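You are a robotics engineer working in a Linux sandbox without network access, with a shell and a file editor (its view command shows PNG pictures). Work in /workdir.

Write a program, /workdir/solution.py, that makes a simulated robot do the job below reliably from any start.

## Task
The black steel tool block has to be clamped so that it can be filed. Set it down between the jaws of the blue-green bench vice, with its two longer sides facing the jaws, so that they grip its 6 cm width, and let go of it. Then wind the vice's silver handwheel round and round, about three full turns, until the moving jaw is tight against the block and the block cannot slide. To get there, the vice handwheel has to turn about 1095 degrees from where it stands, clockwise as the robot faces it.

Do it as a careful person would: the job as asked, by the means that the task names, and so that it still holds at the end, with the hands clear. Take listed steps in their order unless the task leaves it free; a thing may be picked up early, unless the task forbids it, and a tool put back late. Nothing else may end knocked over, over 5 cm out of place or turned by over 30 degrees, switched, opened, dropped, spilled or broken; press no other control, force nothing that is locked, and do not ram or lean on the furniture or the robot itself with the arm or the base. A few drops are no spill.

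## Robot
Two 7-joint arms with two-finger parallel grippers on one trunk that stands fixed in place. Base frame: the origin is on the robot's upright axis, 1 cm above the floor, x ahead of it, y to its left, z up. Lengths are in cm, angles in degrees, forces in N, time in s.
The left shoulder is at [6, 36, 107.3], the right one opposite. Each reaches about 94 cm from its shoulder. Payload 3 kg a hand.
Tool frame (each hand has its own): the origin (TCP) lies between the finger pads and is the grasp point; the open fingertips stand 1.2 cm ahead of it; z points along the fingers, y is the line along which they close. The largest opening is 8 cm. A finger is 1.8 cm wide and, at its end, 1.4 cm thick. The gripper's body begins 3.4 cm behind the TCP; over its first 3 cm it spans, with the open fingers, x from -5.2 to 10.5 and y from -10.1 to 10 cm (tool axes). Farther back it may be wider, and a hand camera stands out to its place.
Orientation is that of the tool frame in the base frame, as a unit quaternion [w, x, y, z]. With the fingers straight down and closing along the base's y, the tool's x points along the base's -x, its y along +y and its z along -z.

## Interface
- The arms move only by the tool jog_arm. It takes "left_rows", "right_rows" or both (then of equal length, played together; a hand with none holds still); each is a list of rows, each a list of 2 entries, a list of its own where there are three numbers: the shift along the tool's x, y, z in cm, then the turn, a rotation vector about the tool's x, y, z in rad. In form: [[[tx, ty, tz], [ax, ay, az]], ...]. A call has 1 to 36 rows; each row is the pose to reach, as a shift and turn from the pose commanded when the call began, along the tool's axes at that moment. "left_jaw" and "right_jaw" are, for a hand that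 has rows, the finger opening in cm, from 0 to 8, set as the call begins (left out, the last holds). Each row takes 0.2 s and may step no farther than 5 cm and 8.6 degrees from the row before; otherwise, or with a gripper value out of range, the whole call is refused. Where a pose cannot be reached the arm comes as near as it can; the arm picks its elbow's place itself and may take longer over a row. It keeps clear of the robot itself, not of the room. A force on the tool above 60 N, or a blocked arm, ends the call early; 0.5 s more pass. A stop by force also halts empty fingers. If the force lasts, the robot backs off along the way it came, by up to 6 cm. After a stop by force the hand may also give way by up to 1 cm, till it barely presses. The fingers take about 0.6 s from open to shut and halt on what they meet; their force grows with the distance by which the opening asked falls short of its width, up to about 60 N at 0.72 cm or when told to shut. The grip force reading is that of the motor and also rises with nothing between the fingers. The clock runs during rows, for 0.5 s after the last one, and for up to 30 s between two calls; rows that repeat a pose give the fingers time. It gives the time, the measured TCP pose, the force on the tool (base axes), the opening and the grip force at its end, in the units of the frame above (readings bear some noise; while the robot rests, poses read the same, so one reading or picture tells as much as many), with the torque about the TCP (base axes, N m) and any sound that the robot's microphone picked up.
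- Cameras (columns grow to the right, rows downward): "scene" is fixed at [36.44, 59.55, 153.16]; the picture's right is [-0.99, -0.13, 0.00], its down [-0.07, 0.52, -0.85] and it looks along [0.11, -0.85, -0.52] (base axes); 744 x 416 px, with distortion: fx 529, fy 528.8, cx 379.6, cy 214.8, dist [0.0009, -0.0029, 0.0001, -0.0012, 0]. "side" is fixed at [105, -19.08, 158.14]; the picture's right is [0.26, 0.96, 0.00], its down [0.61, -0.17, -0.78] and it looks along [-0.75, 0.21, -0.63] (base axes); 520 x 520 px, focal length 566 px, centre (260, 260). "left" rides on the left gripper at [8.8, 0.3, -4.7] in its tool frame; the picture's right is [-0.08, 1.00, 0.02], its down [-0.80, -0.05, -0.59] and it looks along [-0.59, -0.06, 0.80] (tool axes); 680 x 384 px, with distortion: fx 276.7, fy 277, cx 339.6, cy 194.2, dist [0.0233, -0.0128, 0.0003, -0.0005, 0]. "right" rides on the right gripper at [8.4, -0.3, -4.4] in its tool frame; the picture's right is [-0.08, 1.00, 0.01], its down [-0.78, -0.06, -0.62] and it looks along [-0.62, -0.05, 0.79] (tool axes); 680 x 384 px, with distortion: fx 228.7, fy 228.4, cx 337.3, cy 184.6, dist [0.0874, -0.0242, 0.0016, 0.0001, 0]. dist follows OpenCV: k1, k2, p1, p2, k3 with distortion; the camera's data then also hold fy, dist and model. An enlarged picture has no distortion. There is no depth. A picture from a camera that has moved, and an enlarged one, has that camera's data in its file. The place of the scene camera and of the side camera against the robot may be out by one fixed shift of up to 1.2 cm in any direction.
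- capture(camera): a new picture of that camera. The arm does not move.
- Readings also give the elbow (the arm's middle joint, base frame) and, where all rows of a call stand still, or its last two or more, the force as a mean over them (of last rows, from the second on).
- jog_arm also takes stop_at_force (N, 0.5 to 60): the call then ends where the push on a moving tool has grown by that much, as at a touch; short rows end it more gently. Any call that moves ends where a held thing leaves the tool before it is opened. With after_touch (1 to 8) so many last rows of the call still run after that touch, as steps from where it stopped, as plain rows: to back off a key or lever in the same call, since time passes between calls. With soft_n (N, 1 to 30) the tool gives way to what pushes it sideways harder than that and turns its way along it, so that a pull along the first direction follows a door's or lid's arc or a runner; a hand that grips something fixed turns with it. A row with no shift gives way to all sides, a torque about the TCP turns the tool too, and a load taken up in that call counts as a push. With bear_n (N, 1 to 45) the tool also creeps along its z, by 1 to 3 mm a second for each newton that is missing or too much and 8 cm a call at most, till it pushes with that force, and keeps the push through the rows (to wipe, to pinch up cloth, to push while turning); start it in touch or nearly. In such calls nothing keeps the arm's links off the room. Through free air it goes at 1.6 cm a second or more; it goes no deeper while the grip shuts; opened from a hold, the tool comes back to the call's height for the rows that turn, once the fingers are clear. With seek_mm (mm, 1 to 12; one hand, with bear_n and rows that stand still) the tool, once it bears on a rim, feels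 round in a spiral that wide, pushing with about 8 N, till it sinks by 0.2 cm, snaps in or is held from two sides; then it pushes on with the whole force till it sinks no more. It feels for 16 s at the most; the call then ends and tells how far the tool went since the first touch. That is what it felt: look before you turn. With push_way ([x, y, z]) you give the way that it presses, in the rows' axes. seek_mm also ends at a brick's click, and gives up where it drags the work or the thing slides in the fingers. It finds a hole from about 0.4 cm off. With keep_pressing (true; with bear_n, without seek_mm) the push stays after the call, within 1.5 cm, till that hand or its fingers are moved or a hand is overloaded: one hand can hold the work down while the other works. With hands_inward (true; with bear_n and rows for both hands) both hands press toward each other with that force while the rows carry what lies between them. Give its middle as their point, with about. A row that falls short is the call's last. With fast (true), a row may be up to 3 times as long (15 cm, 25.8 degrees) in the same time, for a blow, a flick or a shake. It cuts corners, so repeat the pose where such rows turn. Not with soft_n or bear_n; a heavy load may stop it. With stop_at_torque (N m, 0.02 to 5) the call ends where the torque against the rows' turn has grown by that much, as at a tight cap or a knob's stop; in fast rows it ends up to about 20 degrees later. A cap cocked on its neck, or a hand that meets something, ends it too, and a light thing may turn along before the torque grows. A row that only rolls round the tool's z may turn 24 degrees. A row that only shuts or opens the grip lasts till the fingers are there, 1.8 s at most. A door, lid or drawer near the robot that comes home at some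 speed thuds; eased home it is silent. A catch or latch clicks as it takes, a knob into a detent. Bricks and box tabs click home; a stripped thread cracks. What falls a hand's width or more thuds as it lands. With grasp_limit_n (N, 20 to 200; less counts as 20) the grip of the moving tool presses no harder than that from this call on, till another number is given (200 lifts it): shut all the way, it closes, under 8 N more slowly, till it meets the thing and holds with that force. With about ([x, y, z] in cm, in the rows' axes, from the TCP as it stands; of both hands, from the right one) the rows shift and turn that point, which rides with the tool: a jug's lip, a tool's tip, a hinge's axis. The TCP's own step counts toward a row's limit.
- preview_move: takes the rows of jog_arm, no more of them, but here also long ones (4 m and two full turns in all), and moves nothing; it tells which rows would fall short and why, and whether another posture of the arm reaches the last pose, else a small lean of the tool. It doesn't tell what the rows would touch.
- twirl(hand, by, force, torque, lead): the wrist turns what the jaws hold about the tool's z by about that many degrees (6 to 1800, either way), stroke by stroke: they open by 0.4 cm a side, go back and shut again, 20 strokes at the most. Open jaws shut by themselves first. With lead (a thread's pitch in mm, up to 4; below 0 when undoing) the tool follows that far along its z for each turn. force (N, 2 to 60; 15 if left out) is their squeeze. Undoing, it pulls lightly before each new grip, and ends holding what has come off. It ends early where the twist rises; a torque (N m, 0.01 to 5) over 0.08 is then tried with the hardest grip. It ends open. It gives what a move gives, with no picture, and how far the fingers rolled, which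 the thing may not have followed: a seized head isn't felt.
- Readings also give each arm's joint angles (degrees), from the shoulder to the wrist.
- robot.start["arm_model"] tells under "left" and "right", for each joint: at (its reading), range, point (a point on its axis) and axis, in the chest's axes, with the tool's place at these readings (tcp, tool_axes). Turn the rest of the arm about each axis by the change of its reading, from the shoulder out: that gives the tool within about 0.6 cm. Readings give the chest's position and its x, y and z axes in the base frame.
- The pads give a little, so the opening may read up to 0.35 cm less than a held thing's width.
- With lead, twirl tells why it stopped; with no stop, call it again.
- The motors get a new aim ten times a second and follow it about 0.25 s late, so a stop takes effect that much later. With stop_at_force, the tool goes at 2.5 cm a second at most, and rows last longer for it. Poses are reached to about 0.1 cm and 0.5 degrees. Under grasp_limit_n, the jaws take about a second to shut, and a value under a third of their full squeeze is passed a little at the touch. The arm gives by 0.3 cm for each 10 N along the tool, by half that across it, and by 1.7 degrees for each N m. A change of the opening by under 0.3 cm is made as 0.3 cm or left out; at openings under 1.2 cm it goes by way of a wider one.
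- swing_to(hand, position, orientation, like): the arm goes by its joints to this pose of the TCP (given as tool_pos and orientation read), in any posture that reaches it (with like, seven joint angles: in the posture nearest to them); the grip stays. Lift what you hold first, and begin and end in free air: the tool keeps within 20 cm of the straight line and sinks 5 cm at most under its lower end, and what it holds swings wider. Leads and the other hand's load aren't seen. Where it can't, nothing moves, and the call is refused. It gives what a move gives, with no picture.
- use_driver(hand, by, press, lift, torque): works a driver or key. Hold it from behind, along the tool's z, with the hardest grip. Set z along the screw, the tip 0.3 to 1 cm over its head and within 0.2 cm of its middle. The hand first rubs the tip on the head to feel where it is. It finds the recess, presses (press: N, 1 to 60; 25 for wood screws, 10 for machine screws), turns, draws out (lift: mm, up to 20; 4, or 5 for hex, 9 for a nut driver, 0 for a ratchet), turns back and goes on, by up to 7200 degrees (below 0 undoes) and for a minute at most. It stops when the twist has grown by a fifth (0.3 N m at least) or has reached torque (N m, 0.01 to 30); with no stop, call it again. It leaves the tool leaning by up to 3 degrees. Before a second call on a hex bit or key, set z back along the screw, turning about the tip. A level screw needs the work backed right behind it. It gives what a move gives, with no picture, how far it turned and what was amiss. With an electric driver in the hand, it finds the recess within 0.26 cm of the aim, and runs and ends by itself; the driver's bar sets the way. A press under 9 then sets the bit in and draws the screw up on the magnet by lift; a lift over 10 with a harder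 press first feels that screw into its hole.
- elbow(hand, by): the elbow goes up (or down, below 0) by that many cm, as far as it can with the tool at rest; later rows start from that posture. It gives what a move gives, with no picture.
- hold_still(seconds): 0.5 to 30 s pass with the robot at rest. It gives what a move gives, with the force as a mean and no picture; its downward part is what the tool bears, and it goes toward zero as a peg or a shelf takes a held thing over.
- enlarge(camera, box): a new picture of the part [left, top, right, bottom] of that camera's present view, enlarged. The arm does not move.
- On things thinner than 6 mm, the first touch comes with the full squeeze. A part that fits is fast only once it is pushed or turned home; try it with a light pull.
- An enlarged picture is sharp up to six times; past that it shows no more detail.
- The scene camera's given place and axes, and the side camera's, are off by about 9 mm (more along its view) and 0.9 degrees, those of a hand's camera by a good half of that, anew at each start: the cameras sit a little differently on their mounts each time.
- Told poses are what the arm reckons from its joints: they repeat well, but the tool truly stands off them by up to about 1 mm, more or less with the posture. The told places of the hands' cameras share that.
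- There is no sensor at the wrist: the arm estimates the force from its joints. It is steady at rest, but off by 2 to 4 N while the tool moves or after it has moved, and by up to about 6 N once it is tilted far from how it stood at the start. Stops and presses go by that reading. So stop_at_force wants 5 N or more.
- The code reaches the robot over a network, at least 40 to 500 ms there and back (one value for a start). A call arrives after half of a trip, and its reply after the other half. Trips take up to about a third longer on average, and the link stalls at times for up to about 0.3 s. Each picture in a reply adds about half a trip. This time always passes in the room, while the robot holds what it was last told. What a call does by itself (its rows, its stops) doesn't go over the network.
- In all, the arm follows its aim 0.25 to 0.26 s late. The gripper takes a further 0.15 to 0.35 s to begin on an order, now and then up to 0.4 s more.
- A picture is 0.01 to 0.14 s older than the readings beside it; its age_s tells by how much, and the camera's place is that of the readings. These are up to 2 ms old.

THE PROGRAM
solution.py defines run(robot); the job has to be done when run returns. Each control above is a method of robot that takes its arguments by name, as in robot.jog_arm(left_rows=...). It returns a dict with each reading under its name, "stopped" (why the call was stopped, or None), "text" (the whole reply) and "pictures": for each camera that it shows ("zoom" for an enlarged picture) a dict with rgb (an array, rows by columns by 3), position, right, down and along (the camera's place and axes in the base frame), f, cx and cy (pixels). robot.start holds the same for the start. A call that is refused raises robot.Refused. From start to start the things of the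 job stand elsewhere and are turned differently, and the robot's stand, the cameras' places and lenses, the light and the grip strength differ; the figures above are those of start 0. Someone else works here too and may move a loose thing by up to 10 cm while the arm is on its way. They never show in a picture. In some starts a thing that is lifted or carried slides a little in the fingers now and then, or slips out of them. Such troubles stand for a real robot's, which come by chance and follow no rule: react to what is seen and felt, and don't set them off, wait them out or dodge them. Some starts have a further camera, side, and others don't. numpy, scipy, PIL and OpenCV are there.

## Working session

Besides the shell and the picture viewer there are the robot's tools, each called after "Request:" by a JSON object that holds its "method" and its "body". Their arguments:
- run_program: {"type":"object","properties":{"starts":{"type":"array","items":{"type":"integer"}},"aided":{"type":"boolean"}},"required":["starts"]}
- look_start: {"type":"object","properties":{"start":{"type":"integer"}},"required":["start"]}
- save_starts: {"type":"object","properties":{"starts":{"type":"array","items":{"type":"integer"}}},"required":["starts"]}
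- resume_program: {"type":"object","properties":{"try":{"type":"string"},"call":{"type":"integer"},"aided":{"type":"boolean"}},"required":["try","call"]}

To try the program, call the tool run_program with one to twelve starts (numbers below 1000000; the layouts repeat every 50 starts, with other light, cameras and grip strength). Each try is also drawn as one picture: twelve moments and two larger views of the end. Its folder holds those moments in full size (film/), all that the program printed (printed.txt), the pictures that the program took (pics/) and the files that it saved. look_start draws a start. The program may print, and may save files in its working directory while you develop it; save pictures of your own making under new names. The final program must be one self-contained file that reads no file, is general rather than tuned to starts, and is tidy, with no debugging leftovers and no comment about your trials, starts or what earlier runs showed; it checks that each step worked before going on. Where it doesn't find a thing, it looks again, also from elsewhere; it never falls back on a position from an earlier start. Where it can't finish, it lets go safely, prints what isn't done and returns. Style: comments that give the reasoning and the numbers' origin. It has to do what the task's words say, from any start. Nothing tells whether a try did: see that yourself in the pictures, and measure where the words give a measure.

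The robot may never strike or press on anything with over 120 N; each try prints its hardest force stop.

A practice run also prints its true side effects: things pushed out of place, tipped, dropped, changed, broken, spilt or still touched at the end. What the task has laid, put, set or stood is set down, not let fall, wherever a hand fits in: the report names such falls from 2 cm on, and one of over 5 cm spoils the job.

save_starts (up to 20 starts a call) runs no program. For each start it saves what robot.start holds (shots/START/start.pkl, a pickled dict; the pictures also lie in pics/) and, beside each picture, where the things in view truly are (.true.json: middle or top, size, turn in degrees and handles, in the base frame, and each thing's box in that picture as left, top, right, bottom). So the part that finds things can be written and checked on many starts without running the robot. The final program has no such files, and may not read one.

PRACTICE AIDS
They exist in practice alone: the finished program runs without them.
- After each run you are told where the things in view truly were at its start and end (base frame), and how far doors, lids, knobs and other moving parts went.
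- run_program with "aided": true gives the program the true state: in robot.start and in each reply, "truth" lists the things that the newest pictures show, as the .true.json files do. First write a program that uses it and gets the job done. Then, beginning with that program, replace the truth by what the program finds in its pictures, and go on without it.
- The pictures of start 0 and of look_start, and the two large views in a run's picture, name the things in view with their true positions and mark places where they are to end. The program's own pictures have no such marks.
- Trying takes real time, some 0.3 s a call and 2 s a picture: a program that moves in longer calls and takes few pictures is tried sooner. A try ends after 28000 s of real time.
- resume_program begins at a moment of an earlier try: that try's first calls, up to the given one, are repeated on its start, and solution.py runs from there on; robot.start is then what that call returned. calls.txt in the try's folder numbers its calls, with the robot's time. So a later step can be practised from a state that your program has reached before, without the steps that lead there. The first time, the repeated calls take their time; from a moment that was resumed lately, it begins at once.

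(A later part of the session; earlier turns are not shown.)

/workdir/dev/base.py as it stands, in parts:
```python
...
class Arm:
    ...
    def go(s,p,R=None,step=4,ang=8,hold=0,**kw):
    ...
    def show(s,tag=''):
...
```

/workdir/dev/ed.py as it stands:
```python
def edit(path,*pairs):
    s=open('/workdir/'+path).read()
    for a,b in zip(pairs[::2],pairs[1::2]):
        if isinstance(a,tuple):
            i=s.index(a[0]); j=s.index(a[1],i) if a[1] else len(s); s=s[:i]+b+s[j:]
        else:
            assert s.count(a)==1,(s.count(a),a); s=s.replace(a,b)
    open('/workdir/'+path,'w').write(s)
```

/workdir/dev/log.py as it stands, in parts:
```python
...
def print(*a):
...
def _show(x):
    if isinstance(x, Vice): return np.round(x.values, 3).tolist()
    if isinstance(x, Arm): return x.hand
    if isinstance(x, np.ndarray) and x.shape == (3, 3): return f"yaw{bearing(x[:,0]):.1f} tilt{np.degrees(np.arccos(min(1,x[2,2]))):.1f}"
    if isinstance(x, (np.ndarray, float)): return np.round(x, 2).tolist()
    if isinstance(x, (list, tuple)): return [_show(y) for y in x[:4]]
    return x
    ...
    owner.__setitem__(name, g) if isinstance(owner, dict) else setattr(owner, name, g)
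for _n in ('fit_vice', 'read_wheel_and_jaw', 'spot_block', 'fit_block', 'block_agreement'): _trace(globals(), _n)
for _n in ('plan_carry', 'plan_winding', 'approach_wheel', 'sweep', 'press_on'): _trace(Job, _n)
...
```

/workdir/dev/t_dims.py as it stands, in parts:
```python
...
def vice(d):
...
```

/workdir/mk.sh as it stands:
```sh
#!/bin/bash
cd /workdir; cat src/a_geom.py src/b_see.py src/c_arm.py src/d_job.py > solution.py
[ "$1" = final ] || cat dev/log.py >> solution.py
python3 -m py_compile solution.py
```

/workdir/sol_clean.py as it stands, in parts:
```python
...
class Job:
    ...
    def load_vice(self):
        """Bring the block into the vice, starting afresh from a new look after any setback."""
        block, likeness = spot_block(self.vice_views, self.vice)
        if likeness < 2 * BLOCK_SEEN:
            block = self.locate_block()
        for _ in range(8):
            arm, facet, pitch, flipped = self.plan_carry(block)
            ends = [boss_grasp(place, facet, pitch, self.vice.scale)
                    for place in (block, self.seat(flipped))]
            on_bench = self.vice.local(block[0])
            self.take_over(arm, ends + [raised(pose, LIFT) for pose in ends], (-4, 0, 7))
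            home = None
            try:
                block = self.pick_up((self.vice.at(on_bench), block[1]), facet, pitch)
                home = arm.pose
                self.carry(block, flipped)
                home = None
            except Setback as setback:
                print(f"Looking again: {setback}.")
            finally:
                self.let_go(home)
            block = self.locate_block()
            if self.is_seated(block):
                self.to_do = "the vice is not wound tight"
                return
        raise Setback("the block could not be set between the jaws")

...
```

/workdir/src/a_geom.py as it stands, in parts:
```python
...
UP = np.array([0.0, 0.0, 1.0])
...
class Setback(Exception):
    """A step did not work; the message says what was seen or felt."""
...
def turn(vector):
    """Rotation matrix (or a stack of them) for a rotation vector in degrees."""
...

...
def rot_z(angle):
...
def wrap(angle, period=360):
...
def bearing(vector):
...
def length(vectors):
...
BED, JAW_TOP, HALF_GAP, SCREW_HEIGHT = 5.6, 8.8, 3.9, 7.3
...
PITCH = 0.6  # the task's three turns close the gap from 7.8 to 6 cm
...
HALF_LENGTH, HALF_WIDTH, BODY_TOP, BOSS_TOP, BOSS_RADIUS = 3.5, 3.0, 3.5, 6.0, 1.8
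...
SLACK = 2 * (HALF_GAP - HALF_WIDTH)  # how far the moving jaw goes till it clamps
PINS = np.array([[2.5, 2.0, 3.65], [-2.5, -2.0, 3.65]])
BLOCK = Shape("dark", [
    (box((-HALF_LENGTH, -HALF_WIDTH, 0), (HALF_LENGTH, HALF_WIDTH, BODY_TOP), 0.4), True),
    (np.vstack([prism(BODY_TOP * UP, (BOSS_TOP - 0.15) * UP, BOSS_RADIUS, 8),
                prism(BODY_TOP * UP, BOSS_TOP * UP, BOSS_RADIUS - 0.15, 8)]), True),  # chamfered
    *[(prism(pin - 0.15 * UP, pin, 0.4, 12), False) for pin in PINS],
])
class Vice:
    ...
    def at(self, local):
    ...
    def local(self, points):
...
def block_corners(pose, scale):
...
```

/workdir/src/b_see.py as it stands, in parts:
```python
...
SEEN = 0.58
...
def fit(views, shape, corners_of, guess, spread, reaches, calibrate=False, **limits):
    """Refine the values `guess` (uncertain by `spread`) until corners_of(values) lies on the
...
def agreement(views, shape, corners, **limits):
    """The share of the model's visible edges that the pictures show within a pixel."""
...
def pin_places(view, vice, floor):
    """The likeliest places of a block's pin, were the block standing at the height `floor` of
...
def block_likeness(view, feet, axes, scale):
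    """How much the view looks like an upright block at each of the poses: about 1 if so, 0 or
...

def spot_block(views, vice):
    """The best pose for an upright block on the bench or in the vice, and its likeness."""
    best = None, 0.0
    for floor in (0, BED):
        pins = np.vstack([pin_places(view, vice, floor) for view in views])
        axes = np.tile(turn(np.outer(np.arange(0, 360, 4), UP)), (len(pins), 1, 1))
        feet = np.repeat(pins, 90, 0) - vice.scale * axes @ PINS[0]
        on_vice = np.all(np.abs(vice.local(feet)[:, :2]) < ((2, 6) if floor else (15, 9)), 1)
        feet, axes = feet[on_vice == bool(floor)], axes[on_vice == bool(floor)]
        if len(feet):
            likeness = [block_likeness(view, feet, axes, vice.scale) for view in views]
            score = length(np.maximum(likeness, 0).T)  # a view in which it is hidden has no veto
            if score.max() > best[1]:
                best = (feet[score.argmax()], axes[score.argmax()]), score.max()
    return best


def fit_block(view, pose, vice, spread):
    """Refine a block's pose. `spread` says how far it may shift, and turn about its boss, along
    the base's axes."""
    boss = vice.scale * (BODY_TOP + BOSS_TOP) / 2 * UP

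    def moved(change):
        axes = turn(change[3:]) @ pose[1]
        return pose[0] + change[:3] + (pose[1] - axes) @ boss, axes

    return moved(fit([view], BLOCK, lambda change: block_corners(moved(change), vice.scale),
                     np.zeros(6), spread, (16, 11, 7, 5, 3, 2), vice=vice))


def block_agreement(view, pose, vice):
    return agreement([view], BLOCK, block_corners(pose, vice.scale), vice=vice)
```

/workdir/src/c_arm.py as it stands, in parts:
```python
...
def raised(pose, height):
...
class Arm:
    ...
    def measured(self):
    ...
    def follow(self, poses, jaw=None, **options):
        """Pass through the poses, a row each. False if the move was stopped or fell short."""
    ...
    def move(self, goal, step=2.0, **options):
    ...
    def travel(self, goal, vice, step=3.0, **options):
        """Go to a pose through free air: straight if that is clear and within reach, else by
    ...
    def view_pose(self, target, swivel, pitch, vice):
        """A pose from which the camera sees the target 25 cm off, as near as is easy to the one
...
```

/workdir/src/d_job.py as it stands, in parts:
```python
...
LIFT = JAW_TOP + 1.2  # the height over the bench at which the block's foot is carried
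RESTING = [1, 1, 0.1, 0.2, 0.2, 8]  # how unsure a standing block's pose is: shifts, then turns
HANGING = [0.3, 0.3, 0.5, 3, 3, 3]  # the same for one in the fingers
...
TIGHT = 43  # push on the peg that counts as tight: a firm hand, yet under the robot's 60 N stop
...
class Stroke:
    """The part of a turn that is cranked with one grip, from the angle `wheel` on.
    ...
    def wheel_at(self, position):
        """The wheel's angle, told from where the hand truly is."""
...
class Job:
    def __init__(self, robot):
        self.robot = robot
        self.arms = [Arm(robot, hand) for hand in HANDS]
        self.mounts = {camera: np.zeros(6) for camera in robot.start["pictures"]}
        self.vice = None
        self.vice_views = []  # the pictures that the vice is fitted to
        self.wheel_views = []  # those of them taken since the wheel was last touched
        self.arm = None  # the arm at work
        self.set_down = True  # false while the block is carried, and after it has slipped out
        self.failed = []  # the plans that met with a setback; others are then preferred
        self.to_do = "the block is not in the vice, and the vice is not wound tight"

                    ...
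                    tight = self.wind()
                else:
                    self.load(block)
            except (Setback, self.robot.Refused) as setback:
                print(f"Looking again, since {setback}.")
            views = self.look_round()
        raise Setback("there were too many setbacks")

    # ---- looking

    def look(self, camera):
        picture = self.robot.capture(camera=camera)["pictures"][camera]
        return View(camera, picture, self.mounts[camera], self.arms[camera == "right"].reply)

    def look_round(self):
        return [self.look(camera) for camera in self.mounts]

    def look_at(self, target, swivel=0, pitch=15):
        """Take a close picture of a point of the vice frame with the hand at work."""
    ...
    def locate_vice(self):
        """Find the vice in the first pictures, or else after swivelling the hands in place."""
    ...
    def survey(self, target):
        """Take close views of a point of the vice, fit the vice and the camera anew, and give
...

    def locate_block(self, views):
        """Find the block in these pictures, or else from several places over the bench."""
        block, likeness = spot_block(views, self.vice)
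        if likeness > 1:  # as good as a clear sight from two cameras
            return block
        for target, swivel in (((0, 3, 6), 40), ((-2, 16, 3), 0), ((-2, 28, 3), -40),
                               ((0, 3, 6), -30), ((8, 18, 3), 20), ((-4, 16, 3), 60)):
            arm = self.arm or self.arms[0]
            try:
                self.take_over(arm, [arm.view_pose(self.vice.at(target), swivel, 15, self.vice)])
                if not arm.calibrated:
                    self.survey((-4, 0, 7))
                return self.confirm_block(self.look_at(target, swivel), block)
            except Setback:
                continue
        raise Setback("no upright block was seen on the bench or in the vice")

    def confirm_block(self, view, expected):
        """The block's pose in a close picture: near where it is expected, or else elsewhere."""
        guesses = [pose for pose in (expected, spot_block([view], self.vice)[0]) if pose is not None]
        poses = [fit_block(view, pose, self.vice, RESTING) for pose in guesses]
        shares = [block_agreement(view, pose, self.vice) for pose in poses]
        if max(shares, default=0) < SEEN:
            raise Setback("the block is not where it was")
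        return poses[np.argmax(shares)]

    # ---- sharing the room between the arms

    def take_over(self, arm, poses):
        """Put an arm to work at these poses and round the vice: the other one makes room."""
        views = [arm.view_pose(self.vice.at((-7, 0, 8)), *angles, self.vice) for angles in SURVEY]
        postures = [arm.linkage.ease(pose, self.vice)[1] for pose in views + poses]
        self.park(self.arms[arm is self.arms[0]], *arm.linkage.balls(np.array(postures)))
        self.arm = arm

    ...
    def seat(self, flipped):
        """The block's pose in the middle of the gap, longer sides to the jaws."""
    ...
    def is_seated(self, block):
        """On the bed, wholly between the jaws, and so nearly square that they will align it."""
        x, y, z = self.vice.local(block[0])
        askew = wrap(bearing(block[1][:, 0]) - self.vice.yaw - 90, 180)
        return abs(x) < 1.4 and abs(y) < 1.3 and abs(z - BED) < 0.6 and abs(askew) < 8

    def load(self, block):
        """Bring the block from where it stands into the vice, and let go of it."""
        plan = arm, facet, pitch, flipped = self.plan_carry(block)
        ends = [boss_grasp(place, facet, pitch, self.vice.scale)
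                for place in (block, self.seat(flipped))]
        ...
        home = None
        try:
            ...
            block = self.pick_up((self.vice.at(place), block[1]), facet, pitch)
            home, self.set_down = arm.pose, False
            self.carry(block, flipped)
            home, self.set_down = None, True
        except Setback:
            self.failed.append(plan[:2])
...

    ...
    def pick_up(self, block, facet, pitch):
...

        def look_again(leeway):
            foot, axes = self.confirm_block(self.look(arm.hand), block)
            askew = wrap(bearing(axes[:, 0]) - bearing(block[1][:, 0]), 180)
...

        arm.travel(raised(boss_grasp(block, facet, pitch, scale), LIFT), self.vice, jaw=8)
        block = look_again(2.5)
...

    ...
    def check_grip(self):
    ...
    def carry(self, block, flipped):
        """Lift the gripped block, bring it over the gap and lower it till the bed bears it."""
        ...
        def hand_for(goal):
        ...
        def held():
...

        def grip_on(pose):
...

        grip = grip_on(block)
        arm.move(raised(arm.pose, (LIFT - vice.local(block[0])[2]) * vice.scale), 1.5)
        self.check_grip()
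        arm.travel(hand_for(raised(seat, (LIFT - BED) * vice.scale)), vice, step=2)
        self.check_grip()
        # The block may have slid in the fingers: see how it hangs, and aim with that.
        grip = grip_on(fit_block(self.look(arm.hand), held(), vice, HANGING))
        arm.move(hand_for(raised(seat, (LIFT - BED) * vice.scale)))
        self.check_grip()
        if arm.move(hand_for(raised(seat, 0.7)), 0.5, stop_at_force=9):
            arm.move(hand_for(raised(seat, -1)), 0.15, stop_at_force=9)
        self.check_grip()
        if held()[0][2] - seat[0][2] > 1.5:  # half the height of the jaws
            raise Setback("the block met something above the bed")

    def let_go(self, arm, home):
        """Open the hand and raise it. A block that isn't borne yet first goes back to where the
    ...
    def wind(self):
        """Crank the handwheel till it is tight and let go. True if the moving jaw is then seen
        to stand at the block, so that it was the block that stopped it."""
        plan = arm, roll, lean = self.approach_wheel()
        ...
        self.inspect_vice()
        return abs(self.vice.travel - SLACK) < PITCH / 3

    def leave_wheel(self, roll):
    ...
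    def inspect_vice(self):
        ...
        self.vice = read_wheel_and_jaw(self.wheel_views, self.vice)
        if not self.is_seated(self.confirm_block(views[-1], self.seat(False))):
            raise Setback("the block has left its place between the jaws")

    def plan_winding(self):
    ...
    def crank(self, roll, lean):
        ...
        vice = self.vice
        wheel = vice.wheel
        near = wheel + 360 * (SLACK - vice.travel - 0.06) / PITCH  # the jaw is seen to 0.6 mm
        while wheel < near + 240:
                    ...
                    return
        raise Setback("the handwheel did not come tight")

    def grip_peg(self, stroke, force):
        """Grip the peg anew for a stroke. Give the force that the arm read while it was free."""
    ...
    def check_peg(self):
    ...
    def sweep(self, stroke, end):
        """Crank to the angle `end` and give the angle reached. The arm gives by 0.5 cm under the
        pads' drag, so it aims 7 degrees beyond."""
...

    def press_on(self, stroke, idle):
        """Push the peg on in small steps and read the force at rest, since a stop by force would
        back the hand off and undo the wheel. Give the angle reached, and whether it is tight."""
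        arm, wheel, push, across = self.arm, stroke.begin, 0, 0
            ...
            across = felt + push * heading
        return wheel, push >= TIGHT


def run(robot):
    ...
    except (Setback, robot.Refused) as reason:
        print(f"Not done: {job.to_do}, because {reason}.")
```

View /workdir/pics/m.png

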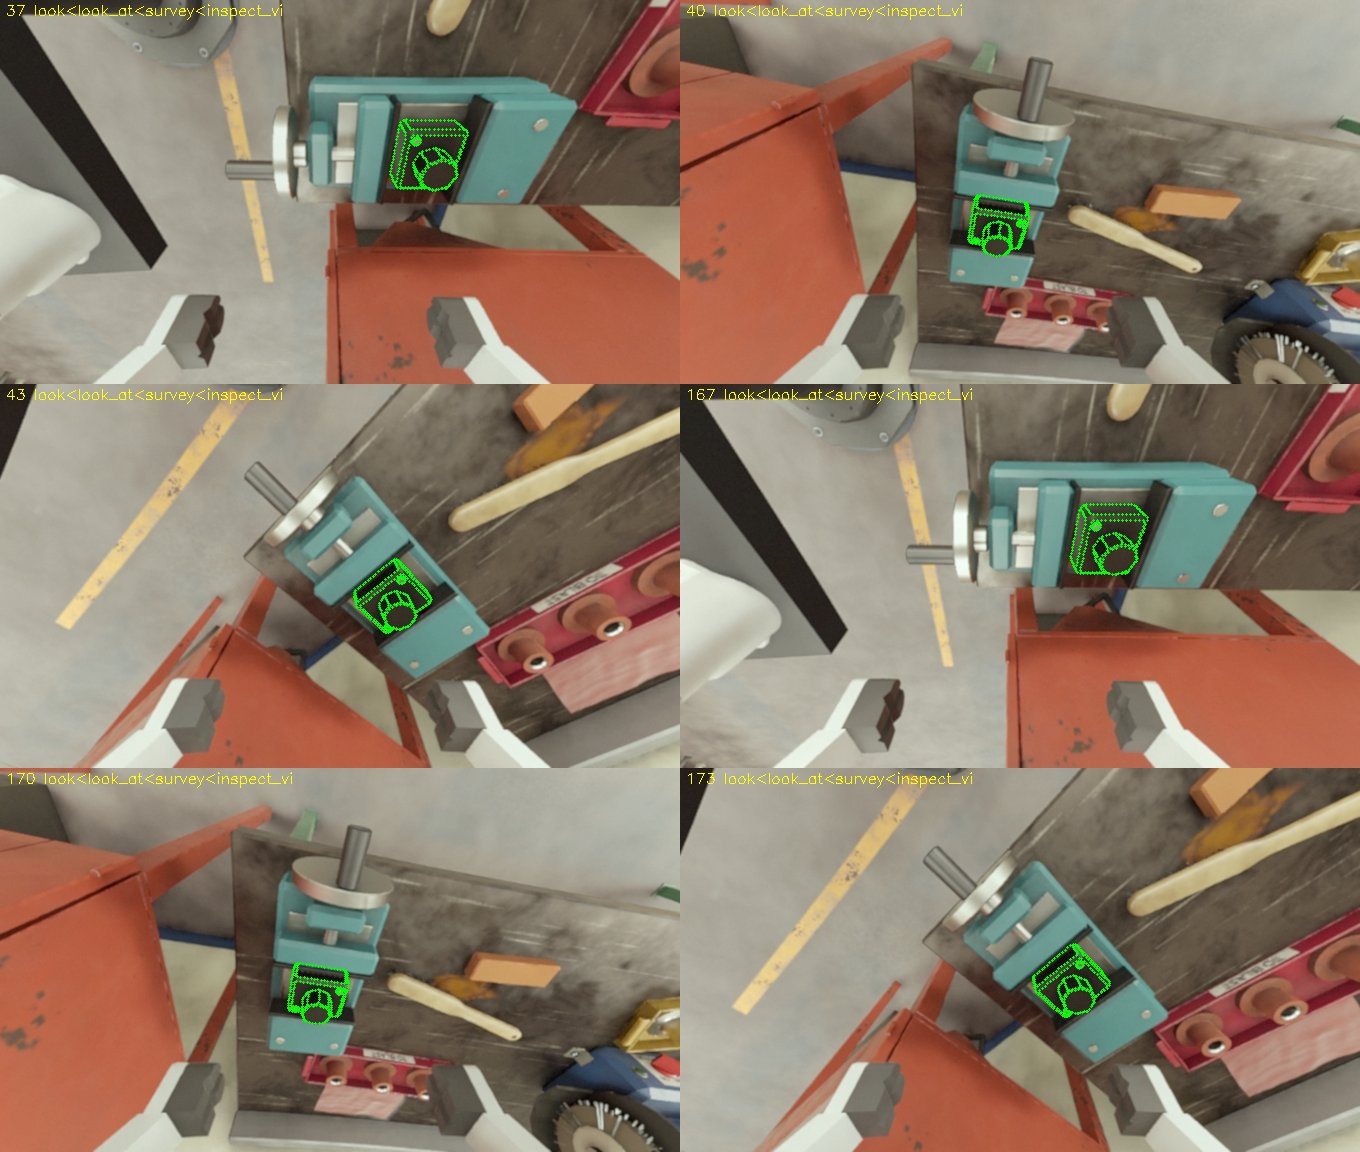

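```bash
cd /workdir && grep -n "sweep\|grip_peg\|press_on\|Looking" runs/014_start17/log.txt | cut -c1-330 | sed -n 1,45p
```

```text
31:Looking again, since the block is not where it was.
89:#58 t119.8 grip_peg<crank l n1 p[49.14, -9.69, 89.29] F[1.2, 3.8, -2.6] w3.12/0.1 q[78, 27, -30, 120, -69, 26, 119]
90:#59 t120.8 move<grip_peg<crank l n1 p[49.13, -9.7, 89.06] F[2.1, 5.0, -2.9] w3.12/0.1 q[78, 27, -30, 120, -69, 25, 119]
91:#60 t122.5 grip<grip_peg<crank l n1 p[49.14, -9.7, 89.08] F[2.3, 4.8, -2.8] w1.86/17.8 q[78, 27, -30, 120, -69, 25, 119]
92:#61 t126.7 sweep<crank l n17 p[49.33, -12.74, 84.71] F[1.5, 7.9, 12.4] w1.86/18.6 q[84, 38, -35, 114, -60, 21, 117]
93:    sweep 103.73
94:#62 t128.3 grip_peg<crank l n1 p[49.3, -12.8, 84.66] F[1.4, 3.9, -0.5] w3.08/0.1 q[85, 38, -36, 114, -60, 21, 118]
95:#63 t129.3 move<grip_peg<crank l n1 p[49.31, -12.99, 85.65] F[1.1, 3.0, -0.7] w3.08/0.0 q[84, 37, -35, 114, -60, 22, 116]
96:#64 t131.2 grip<grip_peg<crank l n1 p[49.33, -12.73, 85.69] F[0.5, 7.4, 1.7] w1.86/19.6 q[85, 37, -36, 114, -60, 22, 117]
97:#65 t134.0 sweep<crank l n10 p[49.12, -10.25, 82.77] F[1.7, 3.8, 17.2] w1.82/18.7 q[94, 44, -47, 118, -55, 12, 118]
98:    sweep 164.73
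99:#66 t135.6 grip_peg<crank l n1 p[49.07, -10.29, 82.76] F[1.7, 4.7, -1.4] w3.04/0.2 q[95, 45, -48, 118, -53, 11, 117]
100:#67 t136.6 move<grip_peg<crank l n1 p[49.14, -10.54, 83.14] F[1.9, 5.5, -0.8] w3.04/0.1 q[96, 45, -48, 119, -51, 11, 114]
101:#68 t138.5 grip<grip_peg<crank l n1 p[49.12, -10.54, 83.12] F[-0.7, 7.8, -1.0] w1.86/19.5 q[96, 45, -48, 119, -51, 11, 115]
102:#69 t143.2 sweep<crank l n19 p[48.86, -6.4, 87.51] F[-3.0, 8.9, -11.8] w1.86/18.9 q[109, 44, -62, 130, -29, 5, 94]
103:    sweep 286.73
104:#70 t144.7 grip_peg<crank l n1 p[48.81, -6.5, 87.54] F[1.3, 5.0, 0.7] w3.08/0.0 q[109, 44, -62, 130, -29, 5, 94]
105:#71 t145.8 move<grip_peg<crank l n1 p[48.96, -6.37, 86.41] F[2.5, 4.1, -1.4] w3.08/0.0 q[108, 46, -62, 130, -28, 3, 95]
106:#72 t147.4 grip<grip_peg<crank l n1 p[48.95, -6.39, 86.41] F[2.0, 3.9, -1.4] w1.86/18.9 q[108, 46, -62, 130, -28, 3, 95]
107:#73 t150.3 sweep<crank l n10 p[49.12, -8.96, 89.58] F[0.6, 10.1, -9.0] w1.82/18.0 q[108, 42, -61, 126, -28, 10, 92]
108:    sweep 346.73
109:#74 t151.8 grip_peg<crank l n1 p[49.08, -9.07, 89.64] F[0.8, 4.9, 0.1] w3.04/0.1 q[108, 42, -61, 126, -28, 10, 92]
110:#75 t152.9 move<grip_peg<crank l n1 p[49.06, -8.9, 88.8] F[2.4, 5.1, -0.4] w3.04/0.0 q[108, 43, -61, 126, -28, 8, 93]
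111:#76 t154.7 grip<grip_peg<crank l n1 p[49.05, -8.92, 88.82] F[2.8, 5.0, -0.1] w1.82/19.2 q[108, 43, -61, 126, -28, 8, 93]
112:#77 t159.2 sweep<crank l n18 p[49.3, -12.8, 84.68] F[-2.3, 7.9, 17.5] w1.86/19.4 q[103, 50, -54, 118, -24, 10, 94]
113:    sweep 464.73
114:#78 t160.8 grip_peg<crank l n1 p[49.27, -12.85, 84.63] F[0.6, 1.8, 0.4] w3.08/0.1 q[103, 50, -54, 118, -24, 10, 94]
115:#79 t161.8 move<grip_peg<crank l n1 p[49.29, -12.97, 85.52] F[2.8, 2.8, -1.7] w3.08/0.0 q[103, 49, -54, 118, -24, 11, 93]
116:#80 t163.5 grip<grip_peg<crank l n1 p[49.27, -12.78, 85.54] F[0.8, 8.2, 0.6] w1.86/18.4 q[103, 49, -54, 118, -24, 11, 93]
117:#81 t166.4 sweep<crank l n10 p[49.11, -10.36, 82.52] F[-0.5, 1.9, 10.9] w1.86/17.8 q[104, 53, -55, 122, -24, 5, 96]
118:    sweep 524.73
119:#82 t167.9 grip_peg<crank l n1 p[49.05, -10.45, 82.49] F[2.1, 4.5, -0.6] w3.04/0.3 q[104, 53, -55, 122, -23, 5, 96]
120:#83 t169.0 move<grip_peg<crank l n1 p[49.19, -10.55, 83.18] F[2.7, 2.6, -1.3] w3.04/0.1 q[104, 52, -55, 122, -24, 6, 95]
121:#84 t170.7 grip<grip_peg<crank l n1 p[49.2, -10.52, 83.17] F[3.2, 5.9, -0.5] w1.86/19.3 q[104, 52, -55, 122, -24, 6, 95]
122:#85 t175.3 sweep<crank l n19 p[48.91, -6.37, 87.46] F[1.2, 8.1, -12.8] w1.86/19.4 q[109, 44, -62, 130, -29, 5, 93]
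123:    sweep 646.73
124:#86 t176.9 grip_peg<crank l n1 p[48.87, -6.47, 87.48] F[2.8, 4.1, -0.5] w3.08/0.1 q[109, 44, -62, 130, -29, 5, 94]
125:#87 t178.0 move<grip_peg<crank l n1 p[48.98, -6.44, 86.46] F[2.0, 5.2, 0.4] w3.08/0.1 q[108, 46, -61, 130, -28, 3, 94]
126:#88 t179.6 grip<grip_peg<crank l n1 p[48.98, -6.36, 86.46] F[3.2, 7.8, 0.1] w1.86/18.4 q[108, 46, -61, 130, -28, 3, 94]
127:#89 t182.5 sweep<crank l n10 p[49.17, -8.94, 89.69] F[0.3, 11.3, -5.8] w1.82/18.3 q[108, 42, -61, 126, -28, 10, 91]
128:    sweep 706.73
129:#90 t184.0 grip_peg<crank l n1 p[49.11, -9.03, 89.67] F[0.5, 4.8, -1.2] w3.04/0.1 q[108, 42, -61, 126, -28, 10, 91]
130:#91 t185.1 move<grip_peg<crank l n1 p[49.03, -8.97, 88.78] F[1.7, 3.3, -1.4] w3.04/0.1 q[108, 44, -61, 126, -27, 8, 92]
131:#92 t187.1 grip<grip_peg<crank l n1 p[49.07, -8.93, 88.82] F[0.7, 3.1, -1.3] w1.82/19.2 q[108, 43, -61, 127, -27, 8, 92]
132:#93 t191.7 sweep<crank l n18 p[49.34, -12.74, 84.65] F[2.9, 7.8, 10.7] w1.86/20.2 q[103, 50, -54, 118, -23, 10, 93]
```

```bash
cd /workdir && for r in 014_start17 014_start36; do grep -n -B4 -A3 "stopped" runs/$r/log.txt | grep -v carry | cut -c1-480; done; sed -n 18,34p runs/014_start17/log.txt | cut -c1-200; python3 -c "
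import pickle;s=pickle.load(open('shots/0/start.pkl','rb'));print(s['arm_model']['left']['range'],s['arm_model']['right']['range'])"
```

```text
61-    fit_block [[66.33, -8.63, 88.3], 'yaw92.8 tilt0.2']
65-#38 t65.5 grip<let_go l n1 p[66.5, -8.73, 88.99] F[2.4, 1.2, 0.8] w5.74/0.1 q[23, 50, 20, 71, -18, 61, -65]
66-#39 t67.1 move<let_go l n4 p[66.44, -8.73, 95.88] F[0.5, 2.4, 0.0] w5.74/0.1 q[23, 46, 21, 69, -16, 68, -66]
67-#41 capture look<look_round right TRUE block [66.6, -8.7, 87.2] 93.0 0 wheel -0.0
--
133-    sweep 824.73
134-#94 t193.2 grip_peg<crank l n1 p[49.28, -12.78, 84.57] F[3.4, 4.3, -3.2] w3.08/0.0 q[103, 50, -54, 118, -23, 10, 93]
135-#95 t194.2 move<grip_peg<crank l n1 p[49.3, -13.01, 85.54] F[3.1, 5.5, -2.6] w3.08/0.1 q[103, 49, -54, 118, -24, 11, 92]
136-#96 t196.2 grip<grip_peg<crank l n1 p[49.33, -12.73, 85.54] F[0.4, 10.3, -2.1] w1.86/19.5 q[104, 49, -54, 119, -24, 11, 93]
137:#97 t198.7 sweep<crank l n10 p[49.25, -11.42, 83.43] F[-2.4, 7.0, -2.5] w1.82/17.5 q[104, 52, -54, 120, -23, 7, 94] stopped in row 8 (left hand): the force on the tool changed by as much as was asked; the commanded pose now lies on the row's line, as far along as the tool got
138-#98 t199.7 move<leave_wheel l n1 p[49.25, -11.43, 83.43] F[-2.1, 6.4, -2.6] w1.82/18.5 q[104, 52, -54, 120, -23, 7, 94]
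139-#99 t201.6 grip<leave_wheel l n1 p[49.25, -11.42, 83.43] F[1.4, 3.1, -1.6] w4.52/0.1 q[104, 52, -54, 120, -23, 7, 94]
140-#100 t204.8 move<leave_wheel l n12 p[49.28, -11.58, 94.49] F[0.7, 3.4, -2.7] w4.52/0.1 q[110, 37, -62, 123, -26, 16, 87]
40-    fit_block [[67.77, -8.03, 91.15], 'yaw90.1 tilt0.2']
44-#27 t50.4 grip<let_go r n1 p[67.77, -8.08, 91.99] F[-0.2, -0.1, 1.3] w5.8/0.1 q[53, 32, -30, 104, 10, 40, 42]
45-#28 t51.8 move<let_go r n4 p[67.74, -8.08, 98.82] F[-0.8, -0.1, -0.8] w5.8/0.1 q[55, 26, -32, 102, 7, 47, 43]
46-#30 capture look<look_round right TRUE block [67.7, -8.1, 89.9] 91.0 0 wheel 0.0
--
73-    sweep 103.14
74-#53 t111.5 grip_peg<crank l n1 p[50.11, -11.59, 87.26] F[0.8, 0.8, 0.5] w3.11/0.0 q[81, 33, -33, 116, -67, 21, 117]
75-#54 t112.3 move<grip_peg<crank l n1 p[50.09, -11.72, 88.26] F[0.4, 1.5, -1.3] w3.11/0.1 q[81, 32, -33, 116, -66, 22, 116]
76-#55 t113.9 grip<grip_peg<crank l n1 p[50.06, -11.59, 88.27] F[-0.3, 3.6, -1.1] w1.91/18.9 q[81, 32, -33, 116, -66, 22, 116]
77:#56 t116.1 sweep<crank l n10 p[50.05, -10.25, 85.98] F[0.6, 4.0, -1.7] w1.89/17.2 q[89, 37, -43, 118, -62, 14, 118] stopped in row 8 (left hand): the force on the tool changed by as much as was asked; the commanded pose now lies on the row's line, as far along as the tool got
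78-#57 t116.9 move<leave_wheel l n1 p[50.05, -10.26, 85.98] F[1.2, 3.5, -1.8] w1.89/17.9 q[89, 37, -43, 118, -62, 14, 118]
79-#58 t118.1 grip<leave_wheel l n1 p[50.03, -10.36, 86.11] F[1.6, 0.8, -1.5] w4.48/0.2 q[89, 37, -43, 118, -62, 15, 117]
80-#59 t121.0 move<leave_wheel l n12 p[50.08, -10.41, 97.27] F[0.7, 0.2, -0.7] w4.48/0.1 q[89, 20, -42, 121, -58, 26, 103]
    fit_block [[54.73, 1.81, 78.89], 'yaw-56.9 tilt0.0']
    fit_block [[54.73, 1.81, 78.89], 'yaw123.1 tilt0.0']
    block_agreement 0.89
    block_agreement 0.89
#15 t34.8 move<pick_up l n4 p[54.72, 1.81, 87.66] F[0.3, 2.4, 0.0] w5.7/0.0 q[18, 25, 17, 117, -11, 40, -37]
#16 capture look<look_again<pick_up left TRUE block [59.2, 2.9, 81.9] 122.0 0 wheel -0.0
    spot_block [[[58.88, -0.55, 78.92], 'yaw32.0 tilt0.0'], np.float32(0.7243011)]
    fit_block [[55.24, 1.17, 78.89], 'yaw-58.3 tilt0.0']
    fit_block [[58.58, 0.14, 78.92], 'yaw31.3 tilt0.0']
    block_agreement 0.26
    block_agreement 0.26
#17 t36.4 grip<let_go l n1 p[54.72, 1.81, 87.67] F[0.4, 2.4, -0.1] w5.7/0.1 q[18, 25, 17, 117, -11, 40, -37]
#18 t38.3 move<let_go l n5 p[54.7, 1.79, 95.82] F[1.0, 1.5, 0.9] w5.7/0.1 q[17, 16, 19, 116, -7, 49, -40]
Looking again, since the block is not where it was.
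#20 capture look<look_round right TRUE block [59.2, 2.9, 81.9] 122.0 0 wheel -0.0
#21 capture look<look_round left TRUE block [59.2, 2.9, 81.9] 122.0 0 wheel -0.0
    spot_block [[[59.21, 2.71, 78.92], 'yaw120.0 tilt0.0'], np.float32(1.5493546)]
[[-164.0, 164.0], [-99.0, 99.0], [-164.0, 164.0], [6.0, 174.0], [-164.0, 164.0], [-33.0, 179.0], [-209.0, 119.0]] [[-164.0, 164.0], [-99.0, 99.0], [-164.0, 164.0], [6.0, 174.0], [-164.0, 164.0], [-33.0, 179.0], [-209.0, 119.0]]
```

```bash
cd /workdir && cp -r src dev/src_v1 && python3 - <<'EOF'
exec(open('dev/ed.py').read())
edit('src/b_see.py',
('def spot_block(views, vice):', ''),
'''def spot_block(views, vice):
    """The six likeliest distinct poses for an upright block on the bench, on the vice's bed or
    on its jaws, each with its likeness."""
    found = []
    for floor in (0, BED, JAW_TOP):
        pins = np.vstack([pin_places(view, vice, floor) for view in views])
        axes = np.tile(turn(np.outer(np.arange(0, 360, 4), UP)), (len(pins), 1, 1))
        feet = np.repeat(pins, 90, 0) - vice.scale * axes @ PINS[0]
        x, y, _ = np.abs(vice.local(feet)).T
        possible = {0: (x > 15) | (y > 9), BED: (x < 2) & (y < 6.5), JAW_TOP: (x < 12) & (y < 6)}
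        feet, axes = feet[possible[floor]], axes[possible[floor]]
        if len(feet):
            likeness = [block_likeness(view, feet, axes, vice.scale) for view in views]
            # A view in which the block is hidden has no veto.
            found += zip(zip(feet, axes), length(np.maximum(likeness, 0).T))
    spots = []
    for pose, likeness in sorted(found, key=lambda spot: -spot[1]):
        if len(spots) < 6 and not any(alike(pose, other, 1.0) for other, _ in spots):
            spots.append((pose, likeness))
    return spots


def askew(block, other):
    """By how much one block is turned against the other; half a turn makes no difference."""
    return wrap(bearing(block[1][:, 0]) - bearing(other[1][:, 0]), 180)


def alike(block, other, leeway):
    """Whether two poses of the block are within `leeway` cm, and ten times as many degrees."""
    return length(block[0] - other[0]) < leeway and abs(askew(block, other)) < 10 * leeway


def fit_block(views, pose, vice, spread):
    """Refine a block's pose, and give it with its agreement. `spread` says how far it may shift,
    and turn about its boss, along the base's axes."""
    boss = vice.scale * (BODY_TOP + BOSS_TOP) / 2 * UP

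    def moved(change):
        axes = turn(change[3:]) @ pose[1]
        return pose[0] + change[:3] + (pose[1] - axes) @ boss, axes

    def corners(change):
        return block_corners(moved(change), vice.scale)

    # A wide search mends a poor guess; a narrow one isn't drawn to the jaws' black plates.
    changes = [fit(views, BLOCK, corners, np.zeros(6), spread, reaches, vice=vice)
               for reaches in ((16, 11, 7, 5, 3, 2), (3, 3, 3, 3, 2))]
    shares = [agreement(views, BLOCK, corners(change), vice=vice) for change in changes]
    return moved(changes[np.argmax(shares)]), max(shares)


''')
edit('src/d_job.py',
('        self.set_down = True  # false', '    # ---- looking'),
'''        self.loaded = False  # whether the block has been set down between the jaws
        self.failed = []  # the plans that met with a setback; others are then preferred

    def do(self):
        """Load the vice and wind it. After a setback, go on from what is then seen."""
        self.locate_vice()
        views = self.vice_views
        for _ in range(10):
            try:
                if not self.loaded:
                    self.load(self.locate_block(views or self.look_round()))
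                self.wind()
                return
            except (Setback, self.robot.Refused) as setback:
                print(f"Looking again, since {setback}.")
                views = None
        raise Setback("there were too many setbacks")

''',
('    def locate_block(self, views):', '    # ---- sharing'),
'''    def locate_block(self, views):
        """Find the block in these pictures, or else from several places over the bench."""
        spots = spot_block(views, self.vice)
        if spots and spots[0][1] > 1.2:  # as good as a clear sight from two cameras
            return spots[0][0]
        for target, swivel in (((0, 3, 6), 40), ((-2, 16, 3), 0), ((-2, 28, 3), -40),
                               ((0, 3, 6), -30), ((8, 18, 3), 20), ((-4, 16, 3), 60)):
            arm = self.arm or self.arms[0]
            try:
                self.take_over(arm, [arm.view_pose(self.vice.at(target), swivel, 15, self.vice)])
                if not arm.calibrated:
                    self.survey((-4, 0, 7))
                view = self.look_at(target, swivel)
            except Setback:
                continue
            block = self.see_block([view], self.seat(False), *[pose for pose, _ in spots[:2]])
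            if block is not None:
                return block
        raise Setback("no upright block was seen on the bench or in the vice")

    def see_block(self, views, *expected):
        """The block's pose in close pictures: near a place where it is expected, or else
        elsewhere. None if it doesn't show."""
        fits = [fit_block(views, pose, self.vice, RESTING) for pose in expected]
        if max(share for _, share in fits) < SEEN + 0.1:  # in doubt, let other places compete
            fits += [fit_block(views, pose, self.vice, RESTING)
                     for pose, _ in spot_block(views, self.vice)]
        block, share = max(fits, key=lambda fitted: fitted[1])
        return block if share > SEEN else None

''',
'''        askew = wrap(bearing(block[1][:, 0]) - self.vice.yaw - 90, 180)
        return abs(x) < 1.4 and abs(y) < 1.3 and abs(z - BED) < 0.6 and abs(askew) < 8
''','''        square = abs(askew(block, self.seat(False))) < 8
        return square and abs(x) < 1.4 and abs(y) < 1.3 and abs(z - BED) < 0.6
''',
'''            home, self.set_down = arm.pose, False
            self.carry(block, flipped)
            home, self.set_down = None, True
''','''            home = arm.pose
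            self.carry(block, flipped)
            home, self.loaded = None, True
''',
('            foot, axes = self.confirm_block(self.look(arm.hand), block)', '        arm.travel(raised(boss_grasp'),
'''            seen = self.see_block([self.look(arm.hand)], block)
            if seen is None or not alike(seen, block, leeway):
                raise Setback("the block is not where it was")
            return seen[0], rot_z(askew(seen, block)) @ block[1]

''',
('        grip = grip_on(block)\n', '        if arm.move(hand_for(raised(seat, 0.7))'),
'''        grip = grip_on(block)
        _, aside, floor = vice.local(block[0])
        arm.move(raised(arm.pose, (LIFT - floor) * vice.scale), 1.5)
        self.check_grip()
        # It is turned square beside the vice (its end clears the base from y = 10 on) and comes
        # in along the gap, so that it never hangs over the jaws.
        for y in (min(aside, 11), 0):
            arm.travel(hand_for((vice.at((0, y, LIFT)), seat[1])), vice, step=2)
            self.check_grip()
        # The block may have slid in the fingers: see how it hangs, and aim with that.
        hanging, share = fit_block([self.look(arm.hand)], held(), vice, HANGING)
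        if share > SEEN:
            grip = grip_on(hanging)
        arm.move(hand_for(raised(seat, (LIFT - BED) * vice.scale)))
        self.check_grip()
''',
'''        """Crank the handwheel till it is tight and let go. True if the moving jaw is then seen
        to stand at the block, so that it was the block that stopped it."""''',
'''        """Crank the handwheel till it is tight, let go, and see that the moving jaw stands at
        the block, so that it was the block that stopped it."""''',
'''        return abs(self.vice.travel - SLACK) < PITCH / 3
''','''        if abs(self.vice.travel - SLACK) > PITCH / 3:
            raise Setback("the moving jaw does not stand at the block")
''',
'''        if not self.is_seated(self.confirm_block(views[-1], self.seat(False))):
            raise Setback("the block has left its place between the jaws")
''','''        block = self.see_block(views, self.seat(False))
        if block is None or not self.is_seated(block):
            self.loaded = self.vice.travel > SLACK / 3  # only an open vice can be loaded anew
            raise Setback("the block is not seen in its place between the jaws")
''',
('        wheel = vice.wheel\n        near =', '        raise Setback("the handwheel did not come tight")'),
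'''        wheel, free = vice.wheel, True
        near = wheel + 360 * (SLACK - vice.travel - 0.06) / PITCH  # the jaw is seen to 0.6 mm
        while wheel < near + 240:
            stroke = Stroke(vice, wheel, roll, lean)
            if free and wheel < near - 12:
                self.grip_peg(stroke, 20)  # the lightest grip there is, for the pads brake the peg
                wheel, free = self.sweep(stroke, min(stroke.end, near))
            else:
                # Where no pad lies square to the peg's way, friction has to carry the push.
                squeeze = 22 + 18 * np.sin(np.radians(wheel + 30 - roll)) ** 2
                wheel, free = self.press_on(stroke, self.grip_peg(stroke, squeeze))
                if not free:
                    return
''',
('        """Crank to the angle `end` and give the angle reached.', '    def press_on'),
'''        """Crank to the angle `end`. Give the angle reached, and whether the wheel ran freely.
        The arm gives by 0.5 cm under the pads' drag, so it aims 7 degrees beyond."""
        angles = np.linspace(stroke.begin, end + 7, int((end - stroke.begin) / 7) + 3)[1:]
        free = self.arm.follow([stroke.pose(wheel) for wheel in angles], stop_at_force=35)
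        self.check_peg()
        wheel = stroke.wheel_at(self.arm.measured[0])
        return wheel, free and wheel > end - 12

''',
'Give the angle reached, and whether it is tight."""', 'Give the angle reached, and whether it is still free."""',
'return wheel, push >= TIGHT', 'return wheel, push < TIGHT',
'''        print(f"Not done: {job.to_do}, because {reason}.")''',
'''        undone = "clamping the block" if job.loaded else "putting the block in and clamping it"
        print(f"Not done: {undone}, because {reason}.")''',
)
edit('dev/log.py', ", 'fit_block', 'block_agreement')", ", 'fit_block')", "if isinstance(x, (np.ndarray, float))", "if isinstance(x, (np.ndarray, float, np.floating))", "return np.round(x, 2).tolist()", "return np.round(np.asarray(x, float), 2).tolist()")
EOF
./mk.sh; cat dev/t_see.py
```

```text
import sys,time;sys.path.insert(0,'.')
from tab import load
exec(open('src/a_geom.py').read()+open('src/b_see.py').read())
cams=sys.argv[1].split(',')
for i in (map(int,sys.argv[2:]) if sys.argv[2:] else range(40)):
    s,T=load(i);j=T['vice jaws'];b=T['tool block']
    sc=np.linalg.norm((np.array(j['top'])-T['vice handwheel']['handles'][0])[:2])/18.35
    tv=np.r_[j['top'][:2],b['foot_top_z'][0],j['yaw']+90,sc]
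    t=time.time();views=[View(c,p,np.zeros(6),s) for c,p in s['pictures'].items() if c in cams]
    v=find_vice(views)
    if v is None: print(i,'NONE');continue
    t1=time.time();pose,sco=spot_block(views,v)
    print(i,(v.values-tv).round(2),[round(float(agreement([w],VICE,v.corners())),2) for w in views],'B',(pose[0]-b['centre'])[:2].round(1),round(wrap(bearing(pose[1][:,0])-b['yaw'],180)),round(sco,2),[round(float(block_likeness(w,pose[0][None],pose[1][None],v.scale)[0]),1) for w in views],round(t1-t),round(time.time()-t1))
```

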